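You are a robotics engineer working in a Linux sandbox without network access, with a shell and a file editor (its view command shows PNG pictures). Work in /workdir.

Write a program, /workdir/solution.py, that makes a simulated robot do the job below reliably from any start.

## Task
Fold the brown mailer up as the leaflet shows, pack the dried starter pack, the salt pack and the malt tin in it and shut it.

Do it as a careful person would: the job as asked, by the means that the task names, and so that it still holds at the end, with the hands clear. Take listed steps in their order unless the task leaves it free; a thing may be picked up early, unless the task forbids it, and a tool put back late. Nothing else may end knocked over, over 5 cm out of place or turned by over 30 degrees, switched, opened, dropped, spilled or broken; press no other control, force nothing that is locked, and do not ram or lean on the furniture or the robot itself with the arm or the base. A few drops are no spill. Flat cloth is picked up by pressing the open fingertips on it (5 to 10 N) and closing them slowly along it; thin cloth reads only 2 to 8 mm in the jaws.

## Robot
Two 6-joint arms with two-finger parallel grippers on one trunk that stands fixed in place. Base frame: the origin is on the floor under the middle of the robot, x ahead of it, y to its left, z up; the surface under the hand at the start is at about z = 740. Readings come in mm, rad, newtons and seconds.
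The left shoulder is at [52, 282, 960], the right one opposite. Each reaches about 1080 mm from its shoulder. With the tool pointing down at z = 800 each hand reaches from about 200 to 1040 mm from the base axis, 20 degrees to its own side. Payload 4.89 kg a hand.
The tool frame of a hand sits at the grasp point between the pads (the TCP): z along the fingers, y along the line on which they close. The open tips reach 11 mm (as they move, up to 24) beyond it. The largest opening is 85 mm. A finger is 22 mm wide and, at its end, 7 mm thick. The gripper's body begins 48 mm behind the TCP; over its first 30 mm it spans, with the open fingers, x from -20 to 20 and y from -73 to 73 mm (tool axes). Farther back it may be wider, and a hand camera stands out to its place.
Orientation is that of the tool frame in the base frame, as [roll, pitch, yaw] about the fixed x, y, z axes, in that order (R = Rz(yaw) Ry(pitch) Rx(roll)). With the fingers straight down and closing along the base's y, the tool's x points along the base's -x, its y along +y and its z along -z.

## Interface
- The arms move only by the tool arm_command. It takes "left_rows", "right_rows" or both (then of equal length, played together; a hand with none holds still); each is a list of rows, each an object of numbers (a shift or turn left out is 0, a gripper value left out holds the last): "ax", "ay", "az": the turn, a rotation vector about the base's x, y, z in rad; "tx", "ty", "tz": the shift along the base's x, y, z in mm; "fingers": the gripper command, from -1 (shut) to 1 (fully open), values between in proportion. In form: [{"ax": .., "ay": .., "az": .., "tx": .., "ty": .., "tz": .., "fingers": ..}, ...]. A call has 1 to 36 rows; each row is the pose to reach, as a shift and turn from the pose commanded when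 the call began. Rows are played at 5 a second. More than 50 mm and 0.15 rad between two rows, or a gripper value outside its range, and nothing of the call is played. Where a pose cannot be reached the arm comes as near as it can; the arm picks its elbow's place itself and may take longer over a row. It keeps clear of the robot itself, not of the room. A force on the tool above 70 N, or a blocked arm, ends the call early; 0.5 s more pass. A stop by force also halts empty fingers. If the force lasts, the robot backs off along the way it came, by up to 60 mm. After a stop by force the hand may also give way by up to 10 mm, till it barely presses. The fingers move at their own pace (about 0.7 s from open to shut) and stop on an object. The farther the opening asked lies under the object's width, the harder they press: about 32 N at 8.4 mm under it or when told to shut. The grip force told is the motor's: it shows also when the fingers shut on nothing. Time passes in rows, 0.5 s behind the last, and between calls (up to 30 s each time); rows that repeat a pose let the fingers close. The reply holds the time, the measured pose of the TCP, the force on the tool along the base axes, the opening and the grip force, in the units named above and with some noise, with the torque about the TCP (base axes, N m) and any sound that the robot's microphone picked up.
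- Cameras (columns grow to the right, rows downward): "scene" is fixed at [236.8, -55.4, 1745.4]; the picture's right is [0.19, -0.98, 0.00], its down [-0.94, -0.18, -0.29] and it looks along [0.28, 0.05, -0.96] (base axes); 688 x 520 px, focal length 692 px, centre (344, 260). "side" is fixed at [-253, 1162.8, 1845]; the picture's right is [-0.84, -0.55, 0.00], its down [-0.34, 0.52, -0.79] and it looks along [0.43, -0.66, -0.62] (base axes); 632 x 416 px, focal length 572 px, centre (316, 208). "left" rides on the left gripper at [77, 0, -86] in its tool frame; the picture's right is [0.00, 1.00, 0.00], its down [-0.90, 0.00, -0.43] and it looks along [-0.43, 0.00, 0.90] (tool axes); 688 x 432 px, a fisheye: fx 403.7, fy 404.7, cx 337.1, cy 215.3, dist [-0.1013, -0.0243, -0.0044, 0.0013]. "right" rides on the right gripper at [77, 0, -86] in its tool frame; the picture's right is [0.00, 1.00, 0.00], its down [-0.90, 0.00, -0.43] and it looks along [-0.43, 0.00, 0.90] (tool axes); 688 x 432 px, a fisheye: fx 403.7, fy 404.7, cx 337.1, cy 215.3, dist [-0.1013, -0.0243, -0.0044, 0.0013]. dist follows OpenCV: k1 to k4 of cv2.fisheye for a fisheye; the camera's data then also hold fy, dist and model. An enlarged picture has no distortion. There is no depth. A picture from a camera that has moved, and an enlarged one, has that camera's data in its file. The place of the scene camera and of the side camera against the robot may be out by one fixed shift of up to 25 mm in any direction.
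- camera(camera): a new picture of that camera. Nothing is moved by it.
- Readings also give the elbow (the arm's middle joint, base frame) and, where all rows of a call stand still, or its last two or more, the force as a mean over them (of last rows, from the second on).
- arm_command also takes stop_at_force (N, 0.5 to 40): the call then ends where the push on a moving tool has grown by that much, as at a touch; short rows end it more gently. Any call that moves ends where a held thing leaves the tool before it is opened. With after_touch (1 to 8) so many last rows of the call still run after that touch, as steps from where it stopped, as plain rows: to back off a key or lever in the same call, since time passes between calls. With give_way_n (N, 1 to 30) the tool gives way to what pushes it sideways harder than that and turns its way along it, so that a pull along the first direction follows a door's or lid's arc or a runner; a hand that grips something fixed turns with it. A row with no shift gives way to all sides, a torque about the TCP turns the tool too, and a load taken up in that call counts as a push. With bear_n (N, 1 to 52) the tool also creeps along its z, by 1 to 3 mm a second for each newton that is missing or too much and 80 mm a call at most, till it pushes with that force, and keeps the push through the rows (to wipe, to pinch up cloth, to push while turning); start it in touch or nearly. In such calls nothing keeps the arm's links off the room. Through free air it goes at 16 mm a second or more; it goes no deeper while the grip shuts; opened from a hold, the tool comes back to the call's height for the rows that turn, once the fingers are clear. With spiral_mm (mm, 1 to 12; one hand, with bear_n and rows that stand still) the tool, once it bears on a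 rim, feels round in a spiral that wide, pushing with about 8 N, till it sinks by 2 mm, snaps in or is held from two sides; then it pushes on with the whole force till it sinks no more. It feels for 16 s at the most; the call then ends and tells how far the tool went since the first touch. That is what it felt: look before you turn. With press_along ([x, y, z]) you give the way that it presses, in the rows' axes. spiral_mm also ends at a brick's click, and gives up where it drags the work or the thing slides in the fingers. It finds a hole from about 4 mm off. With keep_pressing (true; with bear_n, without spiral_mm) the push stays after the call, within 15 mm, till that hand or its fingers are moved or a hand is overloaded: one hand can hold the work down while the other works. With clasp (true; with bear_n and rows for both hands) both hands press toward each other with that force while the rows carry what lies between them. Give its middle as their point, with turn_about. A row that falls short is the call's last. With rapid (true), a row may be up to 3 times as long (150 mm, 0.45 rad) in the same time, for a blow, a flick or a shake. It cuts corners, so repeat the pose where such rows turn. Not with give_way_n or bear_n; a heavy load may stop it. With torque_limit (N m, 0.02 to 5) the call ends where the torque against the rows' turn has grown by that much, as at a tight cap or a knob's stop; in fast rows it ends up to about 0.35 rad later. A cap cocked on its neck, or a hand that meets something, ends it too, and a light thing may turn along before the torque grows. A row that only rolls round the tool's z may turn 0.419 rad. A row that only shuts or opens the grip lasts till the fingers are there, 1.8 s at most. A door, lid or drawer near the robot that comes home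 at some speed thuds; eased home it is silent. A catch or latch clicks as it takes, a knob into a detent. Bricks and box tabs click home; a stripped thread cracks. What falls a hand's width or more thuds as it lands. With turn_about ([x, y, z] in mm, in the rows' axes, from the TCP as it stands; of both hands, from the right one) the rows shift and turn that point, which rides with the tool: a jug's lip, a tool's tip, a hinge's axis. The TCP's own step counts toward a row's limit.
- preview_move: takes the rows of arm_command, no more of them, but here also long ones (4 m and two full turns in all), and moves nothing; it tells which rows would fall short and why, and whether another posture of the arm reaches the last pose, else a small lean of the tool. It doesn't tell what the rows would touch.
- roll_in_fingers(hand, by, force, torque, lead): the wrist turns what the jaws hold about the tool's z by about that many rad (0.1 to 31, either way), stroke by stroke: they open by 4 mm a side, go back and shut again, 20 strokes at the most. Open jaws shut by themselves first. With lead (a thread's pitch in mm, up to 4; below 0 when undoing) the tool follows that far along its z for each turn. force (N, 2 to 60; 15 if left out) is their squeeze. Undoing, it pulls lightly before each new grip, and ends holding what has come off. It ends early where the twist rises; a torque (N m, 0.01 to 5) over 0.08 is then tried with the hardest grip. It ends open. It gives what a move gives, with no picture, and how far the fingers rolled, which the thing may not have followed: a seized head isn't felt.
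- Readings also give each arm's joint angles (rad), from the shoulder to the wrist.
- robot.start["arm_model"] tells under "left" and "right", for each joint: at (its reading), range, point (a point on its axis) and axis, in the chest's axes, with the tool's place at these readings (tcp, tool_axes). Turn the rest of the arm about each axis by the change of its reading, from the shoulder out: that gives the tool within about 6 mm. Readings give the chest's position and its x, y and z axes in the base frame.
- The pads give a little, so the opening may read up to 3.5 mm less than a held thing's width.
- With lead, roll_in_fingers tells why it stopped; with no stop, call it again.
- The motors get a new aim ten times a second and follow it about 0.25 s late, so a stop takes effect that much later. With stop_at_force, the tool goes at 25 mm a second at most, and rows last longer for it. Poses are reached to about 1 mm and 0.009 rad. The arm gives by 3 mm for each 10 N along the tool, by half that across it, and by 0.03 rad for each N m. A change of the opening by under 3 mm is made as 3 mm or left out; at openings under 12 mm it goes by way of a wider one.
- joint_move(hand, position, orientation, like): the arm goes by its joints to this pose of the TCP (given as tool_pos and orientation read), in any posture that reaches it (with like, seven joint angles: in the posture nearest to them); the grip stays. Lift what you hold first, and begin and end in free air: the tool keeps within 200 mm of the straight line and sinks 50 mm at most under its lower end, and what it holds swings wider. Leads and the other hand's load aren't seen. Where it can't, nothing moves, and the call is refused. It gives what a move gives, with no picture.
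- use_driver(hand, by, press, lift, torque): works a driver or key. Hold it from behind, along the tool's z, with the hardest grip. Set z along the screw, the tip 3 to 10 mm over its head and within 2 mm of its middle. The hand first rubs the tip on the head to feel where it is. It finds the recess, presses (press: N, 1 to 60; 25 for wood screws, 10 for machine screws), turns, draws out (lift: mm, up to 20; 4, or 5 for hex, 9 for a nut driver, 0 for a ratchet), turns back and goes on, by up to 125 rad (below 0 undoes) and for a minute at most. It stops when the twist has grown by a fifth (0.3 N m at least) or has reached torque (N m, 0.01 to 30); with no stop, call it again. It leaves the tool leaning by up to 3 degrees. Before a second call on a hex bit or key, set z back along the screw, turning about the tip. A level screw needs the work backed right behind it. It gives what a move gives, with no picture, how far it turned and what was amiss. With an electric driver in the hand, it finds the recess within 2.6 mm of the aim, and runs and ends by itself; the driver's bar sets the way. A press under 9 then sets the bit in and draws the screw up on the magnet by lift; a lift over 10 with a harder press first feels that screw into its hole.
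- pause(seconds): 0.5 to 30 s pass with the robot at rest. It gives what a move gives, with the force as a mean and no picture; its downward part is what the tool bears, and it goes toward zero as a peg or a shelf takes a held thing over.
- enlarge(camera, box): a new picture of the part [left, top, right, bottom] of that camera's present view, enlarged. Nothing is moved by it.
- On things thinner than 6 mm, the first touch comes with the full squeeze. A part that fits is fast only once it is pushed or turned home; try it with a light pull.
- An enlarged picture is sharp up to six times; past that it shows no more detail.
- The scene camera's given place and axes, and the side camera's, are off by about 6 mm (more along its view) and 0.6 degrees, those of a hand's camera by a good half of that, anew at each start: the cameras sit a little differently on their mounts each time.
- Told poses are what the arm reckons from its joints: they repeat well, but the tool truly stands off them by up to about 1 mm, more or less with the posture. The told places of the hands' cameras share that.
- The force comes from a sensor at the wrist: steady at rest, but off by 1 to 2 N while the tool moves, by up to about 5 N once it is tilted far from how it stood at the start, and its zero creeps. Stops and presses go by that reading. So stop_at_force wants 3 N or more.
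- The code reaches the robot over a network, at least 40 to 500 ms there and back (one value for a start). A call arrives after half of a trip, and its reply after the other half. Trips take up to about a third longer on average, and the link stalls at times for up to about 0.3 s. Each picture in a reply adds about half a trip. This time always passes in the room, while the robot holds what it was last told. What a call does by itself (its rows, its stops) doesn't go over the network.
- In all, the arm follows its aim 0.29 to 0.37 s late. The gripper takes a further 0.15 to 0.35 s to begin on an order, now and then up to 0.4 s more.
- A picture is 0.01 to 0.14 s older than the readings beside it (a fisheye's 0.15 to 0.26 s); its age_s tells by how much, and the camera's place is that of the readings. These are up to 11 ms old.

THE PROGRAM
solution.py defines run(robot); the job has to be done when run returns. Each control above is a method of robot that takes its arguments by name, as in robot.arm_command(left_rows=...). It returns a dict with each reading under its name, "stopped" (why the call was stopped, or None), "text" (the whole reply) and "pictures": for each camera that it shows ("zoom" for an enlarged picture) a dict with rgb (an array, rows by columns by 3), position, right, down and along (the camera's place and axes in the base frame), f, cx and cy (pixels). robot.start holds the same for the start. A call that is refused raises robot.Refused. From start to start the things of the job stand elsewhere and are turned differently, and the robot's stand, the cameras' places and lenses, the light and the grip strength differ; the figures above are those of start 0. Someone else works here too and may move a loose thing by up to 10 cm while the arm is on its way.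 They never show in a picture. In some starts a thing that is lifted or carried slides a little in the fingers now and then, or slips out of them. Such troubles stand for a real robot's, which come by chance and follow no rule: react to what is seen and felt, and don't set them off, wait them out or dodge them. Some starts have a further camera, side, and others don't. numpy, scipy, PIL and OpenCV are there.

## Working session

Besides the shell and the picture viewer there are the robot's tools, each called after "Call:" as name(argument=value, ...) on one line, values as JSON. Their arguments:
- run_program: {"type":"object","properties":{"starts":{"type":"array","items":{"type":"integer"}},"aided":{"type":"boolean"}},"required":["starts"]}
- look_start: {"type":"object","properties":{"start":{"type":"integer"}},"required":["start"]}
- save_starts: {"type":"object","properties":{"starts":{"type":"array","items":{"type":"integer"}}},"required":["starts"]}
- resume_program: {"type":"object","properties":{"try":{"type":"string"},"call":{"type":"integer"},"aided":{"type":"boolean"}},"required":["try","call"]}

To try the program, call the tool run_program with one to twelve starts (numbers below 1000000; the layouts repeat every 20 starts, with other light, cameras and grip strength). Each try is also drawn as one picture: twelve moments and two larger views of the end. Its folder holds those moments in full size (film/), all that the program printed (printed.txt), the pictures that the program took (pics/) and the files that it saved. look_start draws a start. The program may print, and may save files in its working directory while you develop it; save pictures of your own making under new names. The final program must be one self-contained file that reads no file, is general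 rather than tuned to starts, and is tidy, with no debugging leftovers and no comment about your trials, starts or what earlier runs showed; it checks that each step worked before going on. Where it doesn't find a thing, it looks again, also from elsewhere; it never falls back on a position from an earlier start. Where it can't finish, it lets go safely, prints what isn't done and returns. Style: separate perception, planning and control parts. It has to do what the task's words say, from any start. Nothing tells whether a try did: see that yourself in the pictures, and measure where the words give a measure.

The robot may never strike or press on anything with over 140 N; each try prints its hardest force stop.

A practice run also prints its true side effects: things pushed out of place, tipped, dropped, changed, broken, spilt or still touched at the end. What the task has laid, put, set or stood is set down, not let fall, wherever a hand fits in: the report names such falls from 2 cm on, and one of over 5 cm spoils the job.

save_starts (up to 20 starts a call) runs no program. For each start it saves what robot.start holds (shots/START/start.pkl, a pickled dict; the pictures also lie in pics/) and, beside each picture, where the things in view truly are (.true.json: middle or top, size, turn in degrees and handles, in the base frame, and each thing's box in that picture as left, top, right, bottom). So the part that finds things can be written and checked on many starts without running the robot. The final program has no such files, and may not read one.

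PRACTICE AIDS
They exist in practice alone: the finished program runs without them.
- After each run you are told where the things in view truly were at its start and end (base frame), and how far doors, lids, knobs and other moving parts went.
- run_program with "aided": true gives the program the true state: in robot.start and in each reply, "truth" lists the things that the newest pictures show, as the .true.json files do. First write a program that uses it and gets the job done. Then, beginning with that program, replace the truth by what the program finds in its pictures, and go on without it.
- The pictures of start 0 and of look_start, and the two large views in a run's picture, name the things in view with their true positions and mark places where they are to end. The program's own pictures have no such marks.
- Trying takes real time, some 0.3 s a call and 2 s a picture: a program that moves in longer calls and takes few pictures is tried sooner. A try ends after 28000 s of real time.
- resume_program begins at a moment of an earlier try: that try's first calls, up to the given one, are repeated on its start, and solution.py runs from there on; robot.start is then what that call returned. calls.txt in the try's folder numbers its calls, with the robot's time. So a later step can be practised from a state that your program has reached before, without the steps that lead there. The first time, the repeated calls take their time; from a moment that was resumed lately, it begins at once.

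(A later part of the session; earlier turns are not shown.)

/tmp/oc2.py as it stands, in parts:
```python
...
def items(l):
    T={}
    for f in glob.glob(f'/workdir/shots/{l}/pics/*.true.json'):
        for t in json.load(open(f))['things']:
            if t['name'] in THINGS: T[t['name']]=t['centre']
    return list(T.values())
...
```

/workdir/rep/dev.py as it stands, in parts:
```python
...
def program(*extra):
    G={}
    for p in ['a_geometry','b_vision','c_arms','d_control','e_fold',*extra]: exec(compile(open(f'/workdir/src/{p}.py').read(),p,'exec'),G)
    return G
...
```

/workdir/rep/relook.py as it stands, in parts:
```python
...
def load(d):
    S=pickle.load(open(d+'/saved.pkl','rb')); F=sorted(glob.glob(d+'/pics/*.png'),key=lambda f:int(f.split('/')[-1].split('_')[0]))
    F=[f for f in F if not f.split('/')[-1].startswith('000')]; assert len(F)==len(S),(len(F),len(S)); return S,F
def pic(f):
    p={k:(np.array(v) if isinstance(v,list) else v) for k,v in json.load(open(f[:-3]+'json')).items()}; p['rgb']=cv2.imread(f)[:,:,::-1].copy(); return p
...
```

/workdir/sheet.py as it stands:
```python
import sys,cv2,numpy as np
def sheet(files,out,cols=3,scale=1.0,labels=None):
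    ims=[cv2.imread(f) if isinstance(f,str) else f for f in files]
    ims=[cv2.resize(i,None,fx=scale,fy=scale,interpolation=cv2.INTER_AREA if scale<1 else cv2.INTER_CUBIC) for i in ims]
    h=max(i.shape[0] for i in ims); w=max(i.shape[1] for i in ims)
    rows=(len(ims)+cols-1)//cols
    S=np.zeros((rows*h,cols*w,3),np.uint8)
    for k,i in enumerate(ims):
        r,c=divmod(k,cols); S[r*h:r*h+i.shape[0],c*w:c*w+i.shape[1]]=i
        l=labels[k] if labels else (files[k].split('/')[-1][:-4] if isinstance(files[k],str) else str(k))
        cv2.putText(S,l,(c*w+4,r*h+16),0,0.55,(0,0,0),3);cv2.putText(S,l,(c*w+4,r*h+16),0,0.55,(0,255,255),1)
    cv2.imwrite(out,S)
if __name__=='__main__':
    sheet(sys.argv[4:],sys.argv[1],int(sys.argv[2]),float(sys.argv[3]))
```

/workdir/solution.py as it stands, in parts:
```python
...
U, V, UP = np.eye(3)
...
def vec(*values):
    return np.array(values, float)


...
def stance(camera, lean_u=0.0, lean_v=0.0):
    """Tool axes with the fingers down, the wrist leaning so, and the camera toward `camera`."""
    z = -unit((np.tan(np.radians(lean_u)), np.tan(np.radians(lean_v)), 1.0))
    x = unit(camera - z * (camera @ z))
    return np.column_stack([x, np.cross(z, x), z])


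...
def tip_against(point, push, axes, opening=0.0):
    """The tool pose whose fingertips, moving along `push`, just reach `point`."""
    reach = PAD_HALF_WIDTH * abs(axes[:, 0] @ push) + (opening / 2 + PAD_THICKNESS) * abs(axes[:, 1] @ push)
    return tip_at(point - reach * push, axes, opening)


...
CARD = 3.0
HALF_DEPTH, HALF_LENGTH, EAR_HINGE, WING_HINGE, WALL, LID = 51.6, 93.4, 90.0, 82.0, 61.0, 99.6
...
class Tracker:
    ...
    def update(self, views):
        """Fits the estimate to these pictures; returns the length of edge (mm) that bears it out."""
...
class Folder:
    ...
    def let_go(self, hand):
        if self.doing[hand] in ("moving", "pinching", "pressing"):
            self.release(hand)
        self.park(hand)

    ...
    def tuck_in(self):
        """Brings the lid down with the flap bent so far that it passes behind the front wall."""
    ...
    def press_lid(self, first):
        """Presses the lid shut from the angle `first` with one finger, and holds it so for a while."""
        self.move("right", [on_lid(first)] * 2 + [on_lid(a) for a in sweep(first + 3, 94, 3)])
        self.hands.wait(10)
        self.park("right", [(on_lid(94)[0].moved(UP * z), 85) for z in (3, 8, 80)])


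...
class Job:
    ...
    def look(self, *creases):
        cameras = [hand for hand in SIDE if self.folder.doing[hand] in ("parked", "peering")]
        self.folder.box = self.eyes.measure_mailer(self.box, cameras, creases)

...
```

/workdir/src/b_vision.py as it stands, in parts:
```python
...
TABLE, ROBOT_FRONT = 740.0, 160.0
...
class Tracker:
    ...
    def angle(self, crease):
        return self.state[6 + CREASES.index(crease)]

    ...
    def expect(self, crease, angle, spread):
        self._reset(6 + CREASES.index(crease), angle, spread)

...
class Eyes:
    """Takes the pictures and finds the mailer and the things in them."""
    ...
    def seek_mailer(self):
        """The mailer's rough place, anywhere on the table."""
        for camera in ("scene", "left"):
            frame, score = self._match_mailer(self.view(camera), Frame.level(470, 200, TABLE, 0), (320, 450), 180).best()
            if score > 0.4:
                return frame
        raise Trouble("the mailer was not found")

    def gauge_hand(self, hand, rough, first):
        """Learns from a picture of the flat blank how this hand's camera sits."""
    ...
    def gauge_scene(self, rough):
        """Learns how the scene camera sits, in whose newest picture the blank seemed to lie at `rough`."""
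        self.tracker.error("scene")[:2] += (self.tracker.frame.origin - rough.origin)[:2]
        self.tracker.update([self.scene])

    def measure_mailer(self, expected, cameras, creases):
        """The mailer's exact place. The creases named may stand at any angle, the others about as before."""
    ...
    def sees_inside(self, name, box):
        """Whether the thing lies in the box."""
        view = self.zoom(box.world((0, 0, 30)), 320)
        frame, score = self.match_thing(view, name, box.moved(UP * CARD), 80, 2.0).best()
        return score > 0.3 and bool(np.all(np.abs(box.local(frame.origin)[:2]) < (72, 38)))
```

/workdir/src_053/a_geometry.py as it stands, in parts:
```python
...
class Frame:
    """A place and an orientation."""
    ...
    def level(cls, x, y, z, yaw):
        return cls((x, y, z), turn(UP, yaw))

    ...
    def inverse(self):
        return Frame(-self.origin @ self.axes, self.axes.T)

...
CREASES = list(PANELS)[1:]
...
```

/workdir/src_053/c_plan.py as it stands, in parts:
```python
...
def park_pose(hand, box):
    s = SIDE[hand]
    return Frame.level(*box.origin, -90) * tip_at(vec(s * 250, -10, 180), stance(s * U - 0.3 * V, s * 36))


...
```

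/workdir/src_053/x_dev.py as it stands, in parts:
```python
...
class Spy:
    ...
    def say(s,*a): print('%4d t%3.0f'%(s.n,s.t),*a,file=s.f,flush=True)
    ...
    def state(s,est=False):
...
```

```bash
cd /workdir; sed -i 's/return score > 0.3 and bool/return score > 0.34 and bool/' src/b_vision.py; cat rep/res.py; sed -n '/^ *44[5-9]/,$p' runs/053_start168/calls.txt | cut -c1-200 | head -45; cat /tmp/tk.py; sed -n '/^# *The mailer/,/^THINGS/p;' src/a_geometry.py | head -5; sed -n 118,173p src/a_geometry.py
```

```text
"""res.py rundir call exp.py: builds solution.py for a resume at that call (a look's last picture); exp.py defines exp(j,spy)."""
import sys,pickle,numpy as np,subprocess
d,n,exp=sys.argv[1],int(sys.argv[2]),sys.argv[3]; lay=int(d.split('start')[1])%20
st=pickle.load(open(f'/workdir/shots/{lay}/start.pkl','rb')); S=pickle.load(open(d+'/saved.pkl','rb')); state=[s for s in S if s['n']>n][0]['state']
L=lambda x:{k:L(v) for k,v in x.items()} if isinstance(x,dict) else np.array(x).tolist()
open('/tmp/x_res.py','w').write(f'''
INJ={L({k:st[k] for k in('arm_model','chest position','chest axes')})!r}
STATE={state.round(3).tolist()!r}
{open(exp).read()}
def run(robot):
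    spy=Spy(robot); r=robot.pause(seconds=0.5); spy.start={{**r,**INJ}}; j=_Job(spy); spy.watch(j); k=j.eyes.tracker; k.state[:]=STATE; k.covariance[22:,22:]*=0.05; j.folder.box=k.frame; j.station=k.frame
    try: exp(j,spy)
    except Exception: spy.say(traceback.format_exc()[-400:])
    finally: pickle.dump(spy.saved,open('saved.pkl','wb')); spy.say('end',spy.state(True))
''')
subprocess.run(['/workdir/mk','src/x_dev.py','/tmp/x_res.py'])
445 956.9 s arm_command
446 958.9 s arm_command
447 960.2 s arm_command
448 967.5 s arm_command
449 967.8 s enlarge
450 972.4 s arm_command
451 977.3 s arm_command
452 979.5 s arm_command
453 980.6 s arm_command
454 986.1 s arm_command
455 986.4 s enlarge
456 986.8 s camera
457 991.1 s arm_command
458 992.8 s arm_command
459 996.8 s arm_command
460 998.3 s arm_command
461 1001.1 s arm_command
462 1003.9 s arm_command
463 1007.2 s arm_command
464 1018.0 s pause
465 1019.7 s arm_command
466 1023.5 s arm_command
467 1025.5 s arm_command
468 1030.6 s arm_command
469 1030.9 s enlarge
470 1031.3 s camera
471 1031.7 s camera
472 1035.8 s arm_command
473 1041.3 s arm_command
474 1041.6 s enlarge
475 1042.2 s enlarge
476 1042.8 s enlarge
import glob,re
for d in sorted(glob.glob('runs/05[02]_start*')):
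    L=open(d+'/log.txt').read(); m=re.search(r'^\s*(\d+) t\s*\d+\s+tuck_in',L,re.M)
    if not m: continue
    n=int(m.group(1)); out=[]
    lk=re.findall(r'look \S+ \S+ \S+ L\d+ (err\([^)]*\))',L[:m.start()])[-1]
    for l in open(d+'/all.txt'):
        k=int(l.split()[0])
        if n-5<=k<=n+1:
            g=lambda x:(re.search(r' %s=(\S+)'%x,l) or [0,'?'])[1]
            f=re.search(r"\('r', \[[^]]*\], \[([^]]*)\]",l).group(1).split(',')
            out.append('%s/%s f%d'%(g('lid'),g('tf'),float(f[2])))
    print(d[5:8],d[-3:],lk,' | '.join(out))
# The mailer's frame lies on the table under the middle of its base: u runs along the base to the
# right, v across it toward the lid. Outlines are those of the flat blank.
CARD = 3.0
HALF_DEPTH, HALF_LENGTH, EAR_HINGE, WING_HINGE, WALL, LID = 51.6, 93.4, 90.0, 82.0, 61.0, 99.6

# The mailer's frame lies on the table under the middle of its base: u runs along the base to the
# right, v across it toward the lid. Outlines are those of the flat blank.
CARD = 3.0
HALF_DEPTH, HALF_LENGTH, EAR_HINGE, WING_HINGE, WALL, LID = 51.6, 93.4, 90.0, 82.0, 61.0, 99.6


def both_halves(half):
    return half + [(-u, v) for u, v in half[::-1]]


def describe_mailer():
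    """For each panel: the one it hangs on, a point of its crease, the way out from there, its outline."""
    panels = {
        "base": (None, (0, 0), V, both_halves([(93.4, -51.6), (93.4, 51.6)])),
        "front": ("base", (0, -51.6), -V, both_halves([(5, -103), (12, -112.6), (90, -112.6), (90, -51.6)])),
        "back": ("base", (0, 51.6), V, both_halves([(90, 51.6), (90, 112.6)])),
        "lid": ("back", (0, 112.6), V, both_halves([(82, 112.6), (82, 212.2)])),
        "flap": ("lid", (0, 212.2), V, both_halves([(77.5, 212.2), (77.5, 244.5), (74.6, 255.5), (66.5, 263.6), (55.5, 266.5)])),
    }
    ear = [(90, 54.5), (137.5, 54.5), (137.5, 94), (112, 110), (90, 110)]
    wing = [(82, 114.5), (92, 115.5), (108, 123), (124, 139), (134, 157), (134, 187), (82, 206)]
    for hand, s in SIDE.items():
        for name, parent, hinge, outline in (
                ("back ear", "back", 90, ear),
                ("front ear", "front", 90, [(u, -v) for u, v in ear]),
                ("wing", "lid", 82, wing),
                ("outer", "base", 93.4, [(93.4, -53), (154.4, -53), (154.4, 53), (93.4, 53)]),
                ("top", hand + " outer", 154.4, [(154.4, -49), (161.3, -49), (161.3, 49), (154.4, 49)]),
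                ("inner", hand + " top", 161.3, [(161.3, -49), (220.3, -46), (220.3, 46), (161.3, 49)])):
            panels[f"{hand} {name}"] = (parent, (s * hinge, 0), s * U, [(s * u, v) for u, v in outline])
    return panels


def dotted(outline, spacing=6.0):
    """Points all round an outline, its corners among them."""
    corners = np.array(outline, float)
    return np.vstack([np.linspace(a, b, int(np.linalg.norm(b - a) / spacing) + 1, endpoint=False)
                      for a, b in zip(corners, np.roll(corners, -1, axis=0))])


PANELS = describe_mailer()
CREASES = list(PANELS)[1:]
FLAT_FACES = {name: [np.insert(dotted(panel[3]), 2, z, axis=1) for z in (0, CARD)] for name, panel in PANELS.items()}


def mailer_faces(angles):
    """The outlines of both faces of every panel, with the creases bent by these angles."""
    frames = {"base": Frame(np.zeros(3), np.eye(3))}
    for name, angle in zip(CREASES, angles):
        parent, hinge, out, _ = PANELS[name]
        hinge, spin = vec(*hinge, CARD / 2), turn(vec(out[1], -out[0], 0), angle)
        frames[name] = frames[parent] * Frame(hinge - spin @ hinge, spin)
    return [frames[name].world(face) for name in PANELS for face in FLAT_FACES[name]]


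# The things to pack: width and length (a round one has none), and their common height.
```

```bash
cd /workdir; ls runs/053_start168/pics | tail -22 | grep png | tr '\n' ' '; python3 /tmp/tk.py; d=runs/053_start168/pics; python3 sheet.py view/a.png 3 0.62 $d/449_zoom.png $d/455_zoom.png $d/456_right.png $d/469_zoom.png $d/470_left.png $d/471_right.png
```

```text
491_zoom.png 492_right.png 499_zoom.png 505_zoom.png 506_right.png 520_zoom.png 521_left.png 522_right.png 525_zoom.png 526_zoom.png 527_zoom.png 050 116 err(0.1 0.6 0.1) -1/? f0 | -1/46 f0 | 41/104 f5 | 52/108 f4 | 65/106 f2 | 60/105 f4 | 90/89 f4
050 121 err(-0.3 0.4 -0.0) -1/? f1 | -1/46 f1 | 40/107 f6 | 48/111 f5 | 62/109 f3 | 63/106 f1 | 89/90 f5
050 123 err(-0.4 -0.5 0.1) -1/? f-1 | -1/46 f-1 | 40/107 f4 | 51/110 f3 | 63/108 f1 | 60/105 f2 | 91/89 f3
050 124 err(-1.1 0.0 0.1) -1/? f-1 | -1/45 f-1 | 41/107 f4 | 51/110 f3 | 63/109 f2 | 59/105 f4 | 90/90 f3
050 125 err(-0.3 -0.4 0.0) -1/? f0 | -1/46 f0 | 42/107 f5 | 53/109 f4 | 67/105 f3 | 67/105 f0 | 92/88 f3
050 126 err(-0.2 -0.2 0.2) -1/? f0 | -1/46 f0 | 39/109 f4 | 48/112 f3 | 63/111 f2 | 60/105 f3 | 90/89 f3
050 127 err(-1.8 -0.1 0.1) -1/? f0 | -1/46 f0 | 41/107 f6 | 51/110 f4 | 65/107 f3 | 60/105 f5 | 91/89 f3
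050 129 err(0.3 -0.8 -0.1) -1/? f0 | -1/46 f1 | 41/106 f6 | 48/110 f3 | 62/108 f3 | 60/105 f5 | 90/90 f4
050 132 err(-0.3 0.0 0.2) -1/? f0 | -1/45 f1 | 41/107 f5 | 50/110 f2 | 64/108 f2 | 60/105 f4 | 92/88 f3
050 133 err(-0.3 -1.0 0.2) -1/? f0 | -1/45 f0 | 40/106 f4 | 50/109 f3 | 64/106 f2 | 63/106 f3 | 92/88 f3
050 137 err(-0.2 -1.9 -0.0) -1/? f0 | -1/45 f0 | 41/106 f5 | 52/108 f4 | 66/105 f2 | 65/105 f0 | 91/88 f3
050 138 err(-1.3 -0.0 0.2) -1/? f0 | -1/48 f0 | 40/108 f4 | 48/111 f3 | 63/110 f2 | 59/105 f4 | 90/90 f3
052 140 err(-0.7 0.2 0.2) -1/? f0 | -1/46 f0 | 42/108 f5 | 53/111 f4 | 66/107 f3 | 60/105 f5 | 91/89 f4
052 146 err(0.7 -2.6 -0.0) 51/105 f3 | 57/106 f14 | 48/110 f3 | 51/115 f5 | 65/114 f3 | 63/106 f1 | 91/88 f3
052 147 err(-0.3 -0.9 -0.1) -1/? f0 | -1/46 f0 | 40/105 f4 | 49/109 f4 | 64/108 f3 | 61/105 f4 | 91/89 f3
052 148 err(0.2 0.1 0.1) -1/? f1 | -1/45 f0 | 40/107 f5 | 47/112 f4 | 62/110 f2 | 59/105 f3 | 89/90 f4
052 149 err(-1.2 0.2 -0.2) -1/? f0 | -1/46 f0 | 40/108 f5 | 48/111 f3 | 60/114 f3 | 58/105 f4 | 90/90 f3
052 150 err(0.0 -0.9 0.3) -1/? f0 | -1/45 f0 | 41/105 f5 | 51/107 f4 | 64/106 f2 | 63/106 f1 | 89/90 f3
052 151 err(-1.6 -2.1 0.1) 51/105 f4 | 57/105 f13 | 50/113 f5 | 64/113 f2 | 64/113 f3 | 62/105 f4 | 91/88 f4
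052 152 err(-0.7 -0.6 0.1) -1/? f0 | -1/45 f1 | 40/106 f5 | 51/109 f4 | 63/107 f4 | 60/105 f5 | 91/88 f4
052 153 err(-0.6 -0.4 0.3) -1/? f0 | -1/46 f0 | 40/106 f5 | 52/109 f2 | 65/106 f1 | 60/105 f3 | 91/89 f2
052 154 err(-0.9 0.4 -0.1) -1/? f-1 | -1/46 f-1 | 40/108 f4 | 51/111 f3 | 63/108 f2 | 63/106 f0 | 90/90 f2
052 157 err(0.2 -0.1 0.3) -1/? f0 | -1/45 f0 | 41/106 f5 | 51/109 f4 | 66/105 f2 | 62/105 f2 | 90/90 f2
052 295 err(0.0 0.5 0.2) -1/? f0 | -1/46 f1 | 41/106 f5 | 51/111 f5 | 66/108 f3 | 64/105 f0 | 90/90 f4[ WARN:0@0.008] global loadsave.cpp:275 findDecoder imread_('runs/053_start168/pics/449_zoom.png'): can't open/read file: check file path/integrity
[ WARN:0@0.008] global loadsave.cpp:275 findDecoder imread_('runs/053_start168/pics/455_zoom.png'): can't open/read file: check file path/integrity
[ WARN:0@0.008] global loadsave.cpp:275 findDecoder imread_('runs/053_start168/pics/456_right.png'): can't open/read file: check file path/integrity
[ WARN:0@0.008] global loadsave.cpp:275 findDecoder imread_('runs/053_start168/pics/469_zoom.png'): can't open/read file: check file path/integrity
[ WARN:0@0.008] global loadsave.cpp:275 findDecoder imread_('runs/053_start168/pics/470_left.png'): can't open/read file: check file path/integrity
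[ WARN:0@0.008] global loadsave.cpp:275 findDecoder imread_('runs/053_start168/pics/471_right.png'): can't open/read file: check file path/integrity
Traceback (most recent call last):
  File "/workdir/sheet.py", line 14, in <module>
    sheet(sys.argv[4:],sys.argv[1],int(sys.argv[2]),float(sys.argv[3]))
    ~~~~~^^^^^^^^^^^^^^^^^^^^^^^^^^^^^^^^^^^^^^^^^^^^^^^^^^^^^^^^^^^^^^
  File "/workdir/sheet.py", line 4, in sheet
    ims=[cv2.resize(i,None,fx=scale,fy=scale,interpolation=cv2.INTER_AREA if scale<1 else cv2.INTER_CUBIC) for i in ims]
         ~~~~~~~~~~^^^^^^^^^^^^^^^^^^^^^^^^^^^^^^^^^^^^^^^^^^^^^^^^^^^^^^^^^^^^^^^^^^^^^^^^^^^^^^^^^^^^^^^
cv2.error: OpenCV(4.12.0) /io/opencv/modules/imgproc/src/resize.cpp:4208: error: (-215:Assertion failed) !ssize.empty() in function 'resize'
```

View /workdir/view/a.png

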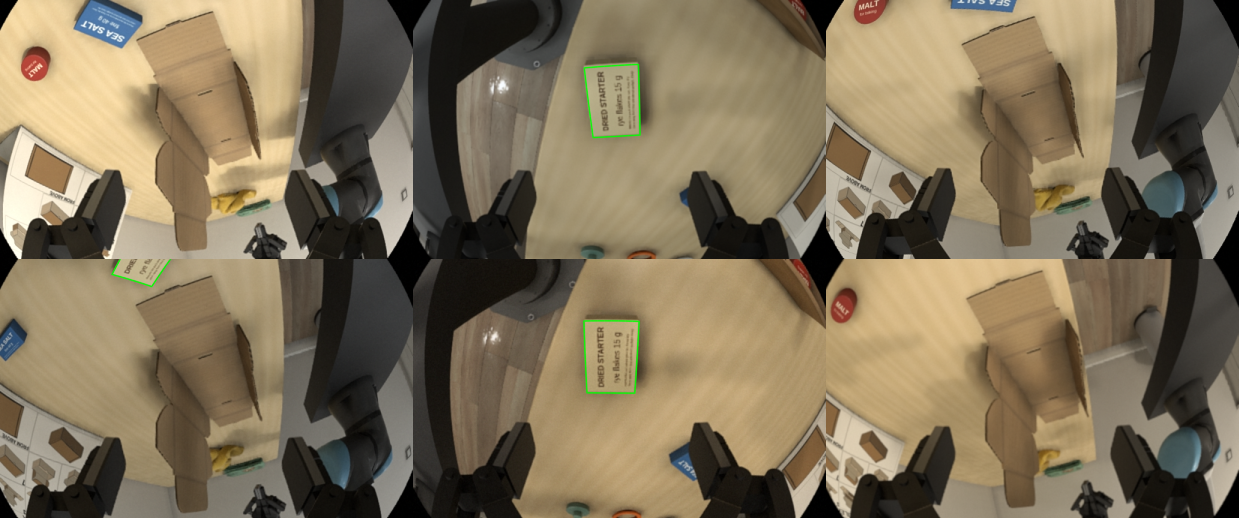

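```bash
cd /workdir; d=runs/053_start168/pics; python3 sheet.py view/a.png 3 0.66 $d/499_zoom.png $d/505_zoom.png $d/506_right.png $d/520_zoom.png $d/521_left.png $d/522_right.png
```

```text
(no output)
```

View /workdir/view/a.png

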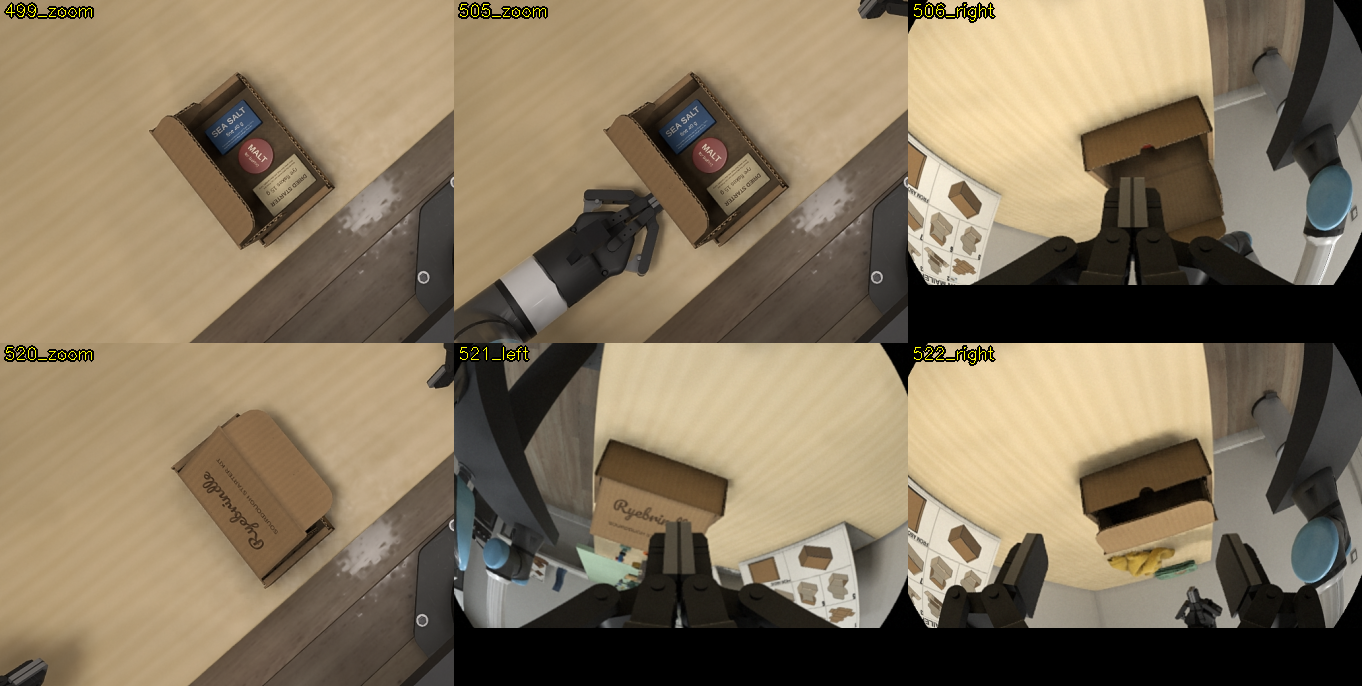

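```bash
cd /workdir; sed -n '/def park/,/def peer_at_edge/p' src/e_skills.py | head -70; grep -n "def back_stop" -A14 src/e_skills.py; sed -n '/^class Hands/,$p' src/d_control.py
```

```text
    def park(self, hand, before=()):
        """Takes a hand to its side of the mailer, where its camera looks at that."""
        if before:
            self.travel(hand, before)
        if self.doing[hand] != "parked":
            self.hands.swing(hand, park_pose(hand, self.box))
            self.doing[hand] = "parked"

    def release(self, hand, opening=32):
        """Lets go of the mailer and draws the hand clear of it."""
        eased = self.box.inverse() * self.hands.pose(hand)
        if self.doing[hand] == "pinching":
            self.move(hand, [(eased, opening)] * 4)
        elif self.doing[hand] == "pressing" and self.hands.opening(hand) > 20:
            self.move(hand, [(eased, 85)] * 3)
        way = self.way_out.pop(hand, [-eased.axes[:, 2] * far for far in (8, 90)])
        self.doing[hand] = "moving"
        self.travel(hand, [eased.moved(shift) for shift in way])

    def let_go(self, hand):
        if self.doing[hand] in ("moving", "pinching", "pressing"):
            self.release(hand)
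        self.park(hand)

    def clear(self):
        """Puts down what is held and takes both hands away, wherever they were stopped."""
        if self.taken_from is not None:
            self.put_back()
        for hand in sorted(SIDE, key=lambda each: (self.doing[each] != "moving", each != self.last_moved)):
            if self.doing[hand] not in ("waiting", "aside", "parked") and self.hands.pose(hand).origin[2] < TABLE + 250:
                with suppress(Trouble):
                    self.release(hand, 60)
                here = self.hands.aim[hand]
                self.hands.travel(hand, [here.moved(UP * max(0, TABLE + 240 - here.origin[2]))], within=120)
            self.aside(hand)

    # --- holding ---

    def hold_down(self, hand, point, axes, opening=0, force=28):
        touch = tip_against(point, -UP, axes, opening)
        self.swing(hand, touch.moved(UP * 70).drawn_back(30), opening)
        self.travel(hand, [touch.moved(UP * 10)], step=30)
        self.doing[hand] = "pressing"
        self.hands.press(hand, self.box * touch, force)

    def hold_side(self, hand):
        s = SIDE[hand]
        self.hold_down(hand, vec(s * 178, 0, CARD), stance(s * U, s * 22), 70, 24)

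    def pinch(self, hand):
        """Shuts the fingers on a panel. Where they stall on it askew, they shut again while the hand rises."""
        self.doing[hand] = "pinching"
        here = self.here(hand)
        self.hands.grip(hand, 0)
        for _ in range(2):
            if self.hands.opening(hand) > 4:
                self.move(hand, [(here, 13)] * 3 + [(here.moved(UP * z), 0) for z in (-2, 0, 2, 4, 4, 4)])
        if not 1.2 < self.hands.opening(hand) < 4.6:
            raise Trouble(f"the {hand} hand did not get hold of the card")

    def take_front(self, hand, pinch, angle):
        """Pinches the front wall, which leans out at `angle`. The hand rises with its edge, or it would jam against the table."""
        out, rise = -V * 18 * cos(angle), UP * WALL * (1 - sin(angle))
        low = pinch.moved(out - rise)
        self.swing(hand, pinch.moved(out).drawn_back(100), 50 + 40 * cos(angle))
        self.travel(hand, [low], step=30)
        self.doing[hand] = "pinching"
        closing = [(low.moved(rise * part), 24 * (1 - part)) for part in np.arange(5) / 4]
        self.move(hand, closing[:1] * 3 + closing + [pinch])
        self.pinch(hand)
157:    def back_stop(self):
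158-        """Sets the left fingertips behind the box, so that it can't slide away from the other hand."""
159-        stop = tip_against(vec(0, HALF_DEPTH + CARD / 2, 26), -V, stance(-V, 0, 66))
160-        self.park("left")
161-        self.swing("left", stop.drawn_back(150).moved(UP * 30), 0)
162-        self.travel("left", [stop.drawn_back(50), stop.moved(V * 6)], step=30)
163-        self.doing["left"] = "pressing"
164-        self.way_out["left"] = [V * 8, V * 8 - stop.axes[:, 2] * 150 + UP * 30]
165-        self.move("left", [stop.moved(-V)])
166-
167-    def carry(self, hand, route):
168-        """Slides the mailer, which this hand pinches, through the frames of a route."""
169-        if route:
170-            pinch = self.here(hand)
171-            self.hands.move(hand, [frame * pinch.moved(UP * 2) for frame in [self.box, *route]] + [route[-1] * pinch], step=25)
class Hands:
    """Turns paths of tool poses into the robot's rows and keeps the latest readings."""

    def __init__(self, robot):
        self.robot, self.reply = robot, robot.start
        self.arms = {hand: Arm(robot.start, hand) for hand in SIDE}
        self.aim = {hand: self.pose(hand) for hand in SIDE}
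        self.clicks = 0

    def pose(self, hand):
        axes = Rotation.from_euler("xyz", self.reply[hand + "_orientation"]).as_matrix()
        return Frame(self.reply[hand + "_tool_pos"], axes)

    def force(self, hand):
        return np.array(self.reply[hand + "_force"], float)

    def opening(self, hand):
        return float(self.reply[hand + "_gripper_width"])

    def wait(self, seconds):
        self.reply = self.robot.pause(seconds=seconds)

    def _steps(self, hand, path, step):
        """Cuts a path of poses, or (pose, opening) pairs, into steps that one row can make."""
        here, steps = self.aim[hand], []
        for stop in path:
            there, opening = stop if isinstance(stop, tuple) else (stop, None)
            shift = there.origin - here.origin
            spin = Rotation.from_matrix(there.axes @ here.axes.T).as_rotvec()
            count = max(1, int(np.ceil(max(np.linalg.norm(shift) / step, np.linalg.norm(spin) / 0.145) - 1e-6)))
            for part in np.arange(1, count + 1) / count:
                axes = Rotation.from_rotvec(spin * part).as_matrix() @ here.axes
                steps.append((Frame(here.origin + shift * part, axes), opening))
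            here = there
        return steps

    def _row(self, hand, pose, opening):
        start = self.aim[hand]
        spin = Rotation.from_matrix(pose.axes @ start.axes.T).as_rotvec()
        row = dict(zip(("tx", "ty", "tz", "ax", "ay", "az"), map(float, np.r_[pose.origin - start.origin, spin])))
        if opening is not None:
            row["fingers"] = float(np.clip(opening / 42.5 - 1, -1, 1))
        return row

    def play(self, paths, step=48.0, **options):
        """Moves the hands along their paths together; returns why it stopped early, or None."""
        steps = {hand: self._steps(hand, path, step) for hand, path in paths.items()}
        first, count = 0, max(map(len, steps.values()))
        while first < count:
            part = {hand: [each[min(i, len(each) - 1)] for i in range(first, min(first + 36, count))]
                    for hand, each in steps.items()}
            rows = {hand + "_rows": [self._row(hand, *each) for each in part[hand]] for hand in part}
            self.reply = self.robot.arm_command(**rows, **options)
            self.clicks += "click" in self.reply["text"]
            stopped = self.reply["stopped"]
            if not stopped:
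                self.aim.update({hand: part[hand][-1][0] for hand in part})
                first += 36
                continue
            self.aim = {hand: self.pose(hand) for hand in SIDE}
            if "left the tool" not in stopped:
                return stopped
            first += int(re.search(r"row (\d+)", stopped).group(1)) - 1
            rest = {hand: each[min(first, len(each) - 1):] for hand, each in steps.items()}
            return self.play(rest, step, **options)
        return None

    def move(self, hand, path, step=48.0):
        stopped = self.play({hand: path}, step)
        if stopped:
            raise Trouble(f"the {hand} hand was stopped: {stopped}")

    def travel(self, hand, path, step=48.0, within=8.0):
        """A move that ends in free air, where the reading of the pose can be taken as the aim."""
        self.move(hand, path, step)
        miss = np.linalg.norm(self.pose(hand).origin - self.aim[hand].origin)
        self.aim[hand] = self.pose(hand)
        if miss > within:
            raise Trouble(f"the {hand} hand fell {miss:.0f} mm short")

    def swing(self, hand, pose, opening=None):
        """Travels straight to a pose, the wrist turning the way round that its joints allow."""
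        path = self.arms[hand].transit(np.array(self.reply[hand + "_joint angles"])[Arm.JOINTS], self.aim[hand], pose)
        self.travel(hand, [(each, opening) for each in path])

    def press(self, hand, touch, force):
        """Goes down past the pose `touch`, where the hand meets something, until it bears `force`."""
        along = touch.axes[:, 2]
        give = -0.18 * UP - 0.13 * along * along[2]  # mm for each N; the arm is softer along the tool
        free = self.force(hand)[2]
        pose = touch.moved(give * force)
        self.move(hand, [touch.moved(UP * 2), pose], step=12)
        for _ in range(3):
            missing = force - (self.force(hand)[2] - free)
            if abs(missing) < np.clip(0.2 * force, 1.2, 3.0):
                break
            pose = pose.moved(give * missing)
            self.move(hand, [pose])
        return pose

    def skim(self, hand, touch):
        """Feels for the table near the pose `touch` and returns the pose that just clears it."""
        self.move(hand, [touch.moved(UP * 2)] * 3)
        free = self.force(hand)[2]
        for height in np.arange(1.0, -4.0, -0.5):
            self.move(hand, [touch.moved(UP * height)] * 3)
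            borne = self.force(hand)[2] - free
            if borne > 1.2:
                return touch.moved(UP * (height + 0.3 * borne + 0.2))
        raise Trouble("the table was not felt")

    def grip(self, hand, opening):
        self.move(hand, [(self.aim[hand], opening)] * 6)
        return self.opening(hand)
```

```bash
cd /workdir; grep -n "def park_pose" -A10 src/*.py | cut -d- -f3- ; ls runs/053_start168/pics/*.png | head -16 | xargs -n1 basename | tr '\n' ' '; cat > rep/st168.py <<'E'
from relook import *
for p in ['c_arms','c_plan']: exec(compile(open(f'/workdir/src/{p}.py').read(),p,'exec'),globals())
from scipy.optimize import least_squares
d='runs/053_start168/pics/'
F=sorted(glob.glob(d+'*.png'),key=lambda f:int(f.split('/')[-1].split('_')[0])); F=[f for f in F if '/000' not in f]
class R:
    i=0
    def camera(s,camera):
        f=F[s.i]; s.i+=1; assert camera in f,(camera,f); return {'pictures':{camera:pic(f)}}
    def enlarge(s,**k): return s.camera('zoom')
r=R(); E=Eyes(r); rough=E.seek_mailer()
for k,h in enumerate(['left','left','right','right']): E.gauge_hand(h,rough,k==0)
E.gauge_scene(E.seek_mailer()); print(E.tracker.state[22:].reshape(3,6))
st=pickle.load(open('shots/8/start.pkl','rb'))
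def told(p): return Frame(p['position'],np.column_stack([p[k] for k in('right','down','along')]))
np.set_printoptions(precision=2)
for n,h in ((506,'right'),(522,'right'),(521,'left')):
    mount=Frame(st[h+'_tool_pos'],Rotation.from_euler('xyz',st[h+'_orientation']).as_matrix()).inverse()*told(st['pictures'][h])
    tool=told(pic(d+'%d_%s.png'%(n,h)))*mount.inverse()
    def res(x):
        p=park_pose(h,Frame.level(x[0],x[1],TABLE,x[2])); return np.r_[p.origin-tool.origin,200*Rotation.from_matrix(p.axes@tool.axes.T).as_rotvec()]
    s=least_squares(res,[350,200,0]); print(n,s.x,s.fun)
T=E.tracker; box=Frame.level(*s.x[:2],TABLE,s.x[2])
for c in CREASES: T.expect(c,{'lid':0,'flap':46}.get(c,90),2.0)
T.locked={c for c in CREASES if c.split()[-1] in('outer','top','inner','front','back')}
r.i=F.index(d+'499_zoom.png'); f=E.measure_mailer(box,[],[]); print(f.origin,f.yaw)
pickle.dump(T.state.copy(),open('/tmp/st168.pkl','wb'))
r.i=F.index(d+'505_zoom.png'); f=E.measure_mailer(f,['right'],[]); print(f.origin,f.yaw,{c:round(T.angle(c)) for c in CREASES})
E
./r rep/st168.py
```

```text
src/c_plan.py:7:def park_pose(hand, box):
    s = SIDE[hand]
    return Frame.level(*box.origin, -90) * tip_at(vec(s * 250, -10, 180), stance(s * U - 0.3 * V, s * 36))


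def wall_pinch(u, camera, lean, angle):
    """The tool pose that pinches the front wall when that stands at `angle`."""
    foot, spin = vec(0, -HALF_DEPTH, CARD / 2), turn(U, 90 - angle)
    return Frame(foot - spin @ foot, spin) * tip_at(vec(u, -HALF_DEPTH, 36), stance(camera, lean), CARD)


000_left.png 000_right.png 000_scene.png 000_side.png 004_scene.png 008_left.png 012_left.png 018_right.png 022_right.png 025_scene.png 026_scene.png 027_left.png 028_right.png 040_zoom.png 041_left.png 068_zoom.png [[  5.2 -13.8   5.6  -0.1   0.1  -0.5]
 [ -1.1  -2.5   3.7   0.1  -0.1   0.1]
 [ -0.9  -1.6  -2.8  -0.1  -0.1  -0.1]]
506 [454.13 222.03   0.  ] [-0.   -0.   -0.21 -0.15  0.75  0.05]
522 [454.89 221.83   0.  ] [ 0.    0.   -0.19  0.2  -0.13 -0.36]
521 [456.04 221.56   0.  ] [ 0.    0.    0.31  0.17  0.31 -1.03]
[455.14 222.94 740.  ] 0.03320168889574622
[455.21 222.1  740.  ] 0.06382555713775707 {'front': 90, 'back': 89, 'lid': -1, 'flap': 46, 'left back ear': 90, 'left front ear': 90, 'left wing': 90, 'left outer': 89, 'left top': 90, 'left inner': 90, 'right back ear': 90, 'right front ear': 90, 'right wing': 92, 'right outer': 89, 'right top': 90, 'right inner': 90}
```

```bash
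cd /workdir; python3 - <<'E'
s=open('rep/res.py').read()
s=s.replace("S=pickle.load(open(d+'/saved.pkl','rb')); state=[s for s in S if s['n']>n][0]['state']","state=pickle.load(open(sys.argv[4],'rb')) if len(sys.argv)>4 else [s for s in pickle.load(open(d+'/saved.pkl','rb')) if s['n']>n][0]['state']")
open('rep/res.py','w').write(s)
E
cat > exp/t168.py <<'E'
def exp(j,spy):
    f=j.folder; f.doing.update(left='pressing',right='parked')
    stop=tip_against(vec(0, HALF_DEPTH + CARD / 2, 26), -V, stance(-V, 0, 66)); f.way_out["left"] = [V * 8, V * 8 - stop.axes[:, 2] * 150 + UP * 30]
    j.look(); spy.say('truth',{k:(v.get('pivot'),v.get('now')) for k,v in spy.T.items() if k in('lid','tuck flap','front wall','back wall')})
    f.box=Frame.level(455.1,221.9,TABLE,0.05); spy.say(spy.state())
    f.tuck_in(); f.press_lid(66.5); f.let_go('left'); j.look('lid','flap')
E
python3 rep/res.py runs/053_start168 456 exp/t168.py /tmp/st168.pkl; python3 -c "import ast;ast.parse(open('solution.py').read())"
```

```text
(no output)
```

Call:
resume_program(try="runs/053_start168", call=456, aided=true)

```text
start 168: the program ran to its end; ended at 988 s after 1 calls; force stops 0; side effects: none; picture: runs/054_start168/film.png
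truly, at the start (base frame, mm): brown mailer middle [497.0, 162.0, 741.0], turned 115.0 degrees; dried starter pack middle [432.0, -210.0, 748.0], turned -78.0 degrees; brown mailer inside top [493.0, 161.0, 743.0], turned 115.0 degrees; salt pack middle [678.0, -174.0, 748.0], turned -174.0 degrees; malt tin middle [585.0, -120.0, 748.0], turned 95.0 degrees; brown mailer right front ear middle [522.0, 298.0, 741.0], turned to -0.0 degrees (shut 90.0, open 0.0); brown mailer front wall middle [571.0, 197.0, 741.0], turned to 0.0 degrees (shut 90.0, open 0.0); brown mailer right outer wall middle [444.0, 274.0, 741.0], turned to -0.0 degrees (shut 90.0, open 0.0); brown mailer right wall top middle [429.0, 305.0, 741.0], turned to -0.0 degrees (shut 90.0, open 0.0); brown mailer right inner wall middle [415.0, 335.0, 741.0], turned to 0.0 degrees (shut 90.0, open 0.0); lid disc middle [640.0, -310.0, 750.0], turned -90.0 degrees; brown mailer right back ear middle [376.0, 229.0, 741.0], turned to 0.0 degrees (shut 90.0, open 0.0); brown mailer back wall middle [423.0, 127.0, 741.0], turned to -0.0 degrees (shut 90.0, open 0.0); jar seal middle [545.0, -300.0, 745.0], turned -90.0 degrees; brown mailer left front ear middle [618.0, 95.0, 741.0], turned to -0.0 degrees (shut 90.0, open 0.0); raisin jar middle [575.0, -440.0, 799.0], turned -90.0 degrees
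truly, at the end (base frame, mm): brown mailer middle [455.0, 221.0, 741.0], turned 0.0 degrees; dried starter pack middle [406.0, 215.0, 751.0], turned 90.0 degrees; brown mailer inside top [455.0, 225.0, 743.0], turned 0.0 degrees; salt pack middle [507.0, 220.0, 751.0], turned -89.0 degrees; malt tin middle [458.0, 220.0, 751.0], turned -172.0 degrees; brown mailer back wall middle [455.0, 273.0, 772.0], turned to 89.5 degrees (shut 90.0, open 0.0); brown mailer lid middle [455.0, 275.0, 852.0], turned to -1.2 degrees (shut 90.0, open 0.0); brown mailer left back ear middle [365.0, 250.0, 771.0], turned to 89.4 degrees (shut 90.0, open 0.0); brown mailer right back ear middle [545.0, 251.0, 771.0], turned to 89.4 degrees (shut 90.0, open 0.0); brown mailer left inner wall middle [369.0, 221.0, 772.0], turned to 85.7 degrees (shut 90.0, open 0.0); brown mailer right inner wall middle [542.0, 222.0, 772.0], turned to 85.3 degrees (shut 90.0, open 0.0); brown mailer right lid wing middle [536.0, 253.0, 853.0], turned to 92.2 degrees (shut 90.0, open 0.0); brown mailer left lid wing middle [373.0, 252.0, 853.0], turned to 90.3 degrees (shut 90.0, open 0.0); brown mailer left outer wall middle [362.0, 221.0, 772.0], turned to 89.6 degrees (shut 90.0, open 0.0); brown mailer left wall top middle [365.0, 221.0, 802.0], turned to 93.7 degrees (shut 90.0, open 0.0); brown mailer right outer wall middle [549.0, 222.0, 772.0], turned to 89.6 degrees (shut 90.0, open 0.0)
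truly, parts that move: brown mailer right front ear turns from 90 (shut) to 0 (open) degrees: -0 at the start, -13.4 to 156.3 on the way, 89.4 at the end; brown mailer front wall turns from 90 (shut) to 0 (open) degrees: 0 at the start, 0 to 142.8 on the way, 89 at the end; brown mailer right outer wall turns from 90 (shut) to 0 (open) degrees: -0 at the start, -0 to 90.4 on the way, 89.6 at the end; brown mailer right wall top turns from 90 (shut) to 0 (open) degrees: -0 at the start, -0.7 to 98.4 on the way, 94 at the end; brown mailer right inner wall turns from 90 (shut) to 0 (open) degrees: 0 at the start, 0 to 110.9 on the way, 85.3 at the end; brown mailer right back ear turns from 90 (shut) to 0 (open) degrees: 0 at the start, -3.5 to 149.6 on the way, 89.4 at the end; brown mailer back wall turns from 90 (shut) to 0 (open) degrees: -0 at the start, -0 to 90.4 on the way, 89.5 at the end; brown mailer left front ear turns from 90 (shut) to 0 (open) degrees: -0 at the start, -13.4 to 155.5 on the way, 89.4 at the end
```

```bash
cd /workdir; cat runs/054_start168/log.txt
```

```text
   0 t  0 ^^^^^^^^^^
  File "solution.py", line 538, in measure_mailer
    views = [self.zoom(expected.world((0, 40, 40)), 600)] + [self.view(camera) for camera in cameras]
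             ~~~~~~~~~^^^^^^^^^^^^^^^^^^^^^^^^^^^^^^^^^^
  File "solution.py", line 504, in zoom
    size = np.array(self.scene.shape[::-1])
                    ^^^^^^^^^^^^^^^^
AttributeError: 'NoneType' object has no attribute 'shape'
 
   0 t  0 end  
```

```bash
cd /workdir; sed -i "s/^    j.look(); spy.say('truth'/    j.eyes.view('scene'); j.look(); spy.say('truth'/" exp/t168.py; python3 rep/res.py runs/053_start168 456 exp/t168.py /tmp/st168.pkl
```

```text
(no output)
```

Call:
resume_program(try="runs/053_start168", call=456, aided=true)

```text
start 168: the program ran to its end; ended at 1035 s after 19 calls; force stops 0; side effects: none; picture: runs/055_start168/film.png
truly, at the start (base frame, mm): brown mailer middle [497.0, 162.0, 741.0], turned 115.0 degrees; dried starter pack middle [432.0, -210.0, 748.0], turned -78.0 degrees; brown mailer inside top [493.0, 161.0, 743.0], turned 115.0 degrees; salt pack middle [678.0, -174.0, 748.0], turned -174.0 degrees; malt tin middle [585.0, -120.0, 748.0], turned 95.0 degrees; brown mailer right front ear middle [522.0, 298.0, 741.0], turned to -0.0 degrees (shut 90.0, open 0.0); brown mailer front wall middle [571.0, 197.0, 741.0], turned to 0.0 degrees (shut 90.0, open 0.0); brown mailer right outer wall middle [444.0, 274.0, 741.0], turned to -0.0 degrees (shut 90.0, open 0.0); brown mailer right wall top middle [429.0, 305.0, 741.0], turned to -0.0 degrees (shut 90.0, open 0.0); brown mailer right inner wall middle [415.0, 335.0, 741.0], turned to 0.0 degrees (shut 90.0, open 0.0); lid disc middle [640.0, -310.0, 750.0], turned -90.0 degrees; brown mailer right back ear middle [376.0, 229.0, 741.0], turned to 0.0 degrees (shut 90.0, open 0.0); brown mailer back wall middle [423.0, 127.0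, 741.0], turned to -0.0 degrees (shut 90.0, open 0.0); jar seal middle [545.0, -300.0, 745.0], turned -90.0 degrees; brown mailer left front ear middle [618.0, 95.0, 741.0], turned to -0.0 degrees (shut 90.0, open 0.0); raisin jar middle [575.0, -440.0, 799.0], turned -90.0 degrees
truly, at the end (base frame, mm): brown mailer middle [456.0, 219.0, 741.0], turned 0.0 degrees; brown mailer front wall middle [456.0, 168.0, 772.0], turned to 89.3 degrees (shut 90.0, open 0.0); brown mailer tuck flap middle [456.0, 171.0, 772.0], turned to 88.6 degrees (shut 90.0, open 0.0); brown mailer back wall middle [456.0, 270.0, 772.0], turned to 91.0 degrees (shut 90.0, open 0.0); brown mailer lid middle [456.0, 220.0, 801.0], turned to 91.0 degrees (shut 90.0, open 0.0); brown mailer left wall top middle [366.0, 219.0, 802.0], turned to 93.6 degrees (shut 90.0, open 0.0); brown mailer right wall top middle [546.0, 220.0, 802.0], turned to 93.9 degrees (shut 90.0, open 0.0); brown mailer left lid wing middle [374.0, 220.0, 779.0], turned to 90.3 degrees (shut 90.0, open 0.0); brown mailer left inner wall middle [370.0, 219.0, 772.0], turned to 85.8 degrees (shut 90.0, open 0.0); brown mailer left outer wall middle [362.0, 219.0, 772.0], turned to 89.6 degrees (shut 90.0, open 0.0); brown mailer right lid wing middle [537.0, 221.0, 779.0], turned to 92.2 degrees (shut 90.0, open 0.0); brown mailer right inner wall middle [542.0, 220.0, 772.0], turned to 85.4 degrees (shut 90.0, open 0.0); brown mailer right outer wall middle [549.0, 220.0, 772.0], turned to 89.6 degrees (shut 90.0, open 0.0); stoneware weight middle [455.0, -310.0, 752.0], turned -90.0 degrees; jar seal middle [545.0, -300.0, 745.0], turned -90.0 degrees; yellow t-shirt middle [592.0, 739.0, 766.0], its own corners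 (two of the hem, then the upper outer ends) [[610.0, 731.0, 741.0], [576.0, 790.0, 741.0], [554.0, 826.0, 745.0], [658.0, 666.0, 741.0]], the middle of its top edge [592.0, 854.0, 741.0], 24% lying open
truly, parts that move: brown mailer right front ear turns from 90 (shut) to 0 (open) degrees: -0 at the start, -0 to 89.4 on the way, 89.4 at the end; brown mailer front wall turns from 90 (shut) to 0 (open) degrees: 0 at the start, 0 to 89.4 on the way, 89.3 at the end; brown mailer right outer wall turns from 90 (shut) to 0 (open) degrees: -0 at the start, -0 to 89.6 on the way, 89.6 at the end; brown mailer right wall top turns from 90 (shut) to 0 (open) degrees: -0 at the start, -0 to 94 on the way, 93.9 at the end; brown mailer right inner wall turns from 90 (shut) to 0 (open) degrees: 0 at the start, 0 to 85.4 on the way, 85.4 at the end; brown mailer right back ear turns from 90 (shut) to 0 (open) degrees: 0 at the start, 0 to 0 on the way, 0 at the end; brown mailer back wall turns from 90 (shut) to 0 (open) degrees: -0 at the start, -0 to 91.3 on the way, 91 at the end; brown mailer left front ear turns from 90 (shut) to 0 (open) degrees: -0 at the start, -0 to -0 on the way, -0 at the end
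```

```bash
cd /workdir; cat runs/055_start168/log.txt | cut -c1-400; cut -c1-230 runs/055_start168/all.txt | sed -E 's/ (bw|[lr](be|fe|iw|ow|wt))=[0-9-]+//g'
```

```text
   3 t  0 look 455 223 0 L1740 err(0.1 1.3 -0.2) bw=90 liw=86 riw=85 rlw=92 llw=90 low=90 lwt=94 row=90 rwt=94 fw=89 sc 0.63
   3 t  0 truth {'back wall': ([455.0, 273.0, 741.0], 89.5), 'lid': ([455.0, 274.0, 802.0], -1.2), 'front wall': ([456.0, 170.0, 741.0], 89.1)} 
   3 t  0 err(-0.2 0.6 -0.2) L[ 2.  -0.7  0.2] w0.0 
   9 t1007   tuck_in  err(-0.8 2.1 0.0) tf=105 lid=61 rfe=89 L[ 2.  -1.1 -0.1] w0.0  
  13 t1026   press_lid  err(-0.9 2.7 -0.1) lid=91 tf=89 L[ 2.  -0.9  0.3] w0.0  
  18 t1034 look 456 220 0 L2395 err(-0.2 0.7 0.2) sc 0.92
  18 t1034 end err(-0.2 0.7 0.2) 
4 t994 arm_command ('l', [454.0, 302.0, 776.0], [2.0, -1.0, 0.0], 0.0) ('r', [466.0, 119.0, 1020.0], [0.0, -0.0, 1.0], 44.2) lid=-1 rlw=92 llw=90 fw=89
5 t996 arm_command ('l', [454.0, 302.0, 776.0], [2.0, -1.0, 0.0], 0.0) ('r', [464.0, 280.0, 1000.0], [0.0, 0.0, 1.0], 44.2) lid=-1 tf=46 llw=90 rlw=92
6 t1000 arm_command ('l', [454.0, 302.0, 776.0], [2.0, 0.0, -0.0], 0.0) ('r', [466.0, 216.0, 872.0], [0.0, -2.0, 5.0], 44.8) tf=108 lid=41 rlw=92 llw=90 fw=89
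7 t1001 arm_command ('l', [454.0, 302.0, 776.0], [1.0, 1.0, -0.0], 0.0) ('r', [466.0, 206.0, 859.0], [2.0, -3.0, 4.0], 44.8) tf=110 lid=52 rlw=92 fw=89 llw=90
8 t1004 arm_command ('l', [455.0, 302.0, 776.0], [1.0, 2.0, 0.0], 0.0) ('r', [466.0, 191.0, 840.0], [-0.0, -3.0, 3.0], 44.5) tf=106 lid=66 fw=89 rlw=92 llw=90
9 t1007 arm_command ('l', [454.0, 301.0, 776.0], [2.0, -1.0, -0.0], 0.0) ('r', [466.0, 180.0, 837.0], [-1.0, 2.0, 4.0], 80.6) tf=105 lid=61 fw=88 rlw=92 llw=90
10 t1010 arm_command ('l', [454.0, 301.0, 776.0], [2.0, -1.0, -0.0], 0.0) ('r', [466.0, 174.0, 810.0], [-0.0, -1.0, 4.0], 80.3) tf=90 fw=89 lid=90 rlw=92 llw=90
11 t1021 pause ('l', [454.0, 301.0, 776.0], [2.0, -1.0, 0.0], 0.0) ('r', [466.0, 174.0, 810.0], [0.0, -1.0, 3.0], 80.3) tf=89 fw=89 lid=91 rlw=92 llw=90
12 t1022 arm_command ('l', [454.0, 301.0, 776.0], [2.0, -1.0, 0.0], 0.0) ('r', [466.0, 174.0, 888.0], [-0.0, -0.0, 0.0], 85.1) lid=91 llw=90 rlw=92 tf=89 fw=89
13 t1026 arm_command ('l', [454.0, 301.0, 776.0], [2.0, -1.0, 0.0], 0.0) ('r', [445.0, -42.0, 940.0], [-1.0, 1.0, 0.0], 85.1) lid=91 llw=90 rlw=92 tf=89
14 t1029 arm_command ('l', [454.0, 446.0, 867.0], [2.0, -2.0, 0.0], 0.0) ('r', [445.0, -42.0, 940.0], [-1.0, 1.0, 1.0], 85.1) lid=91 rlw=92 llw=90 fw=89
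15 t1034 arm_command ('l', [445.0, 486.0, 939.0], [2.0, -1.0, -0.0], 0.0) ('r', [445.0, -42.0, 940.0], [-1.0, 1.0, 0.0], 85.1) fw=89 tf=89 lid=91 llw=90 rlw=92
```

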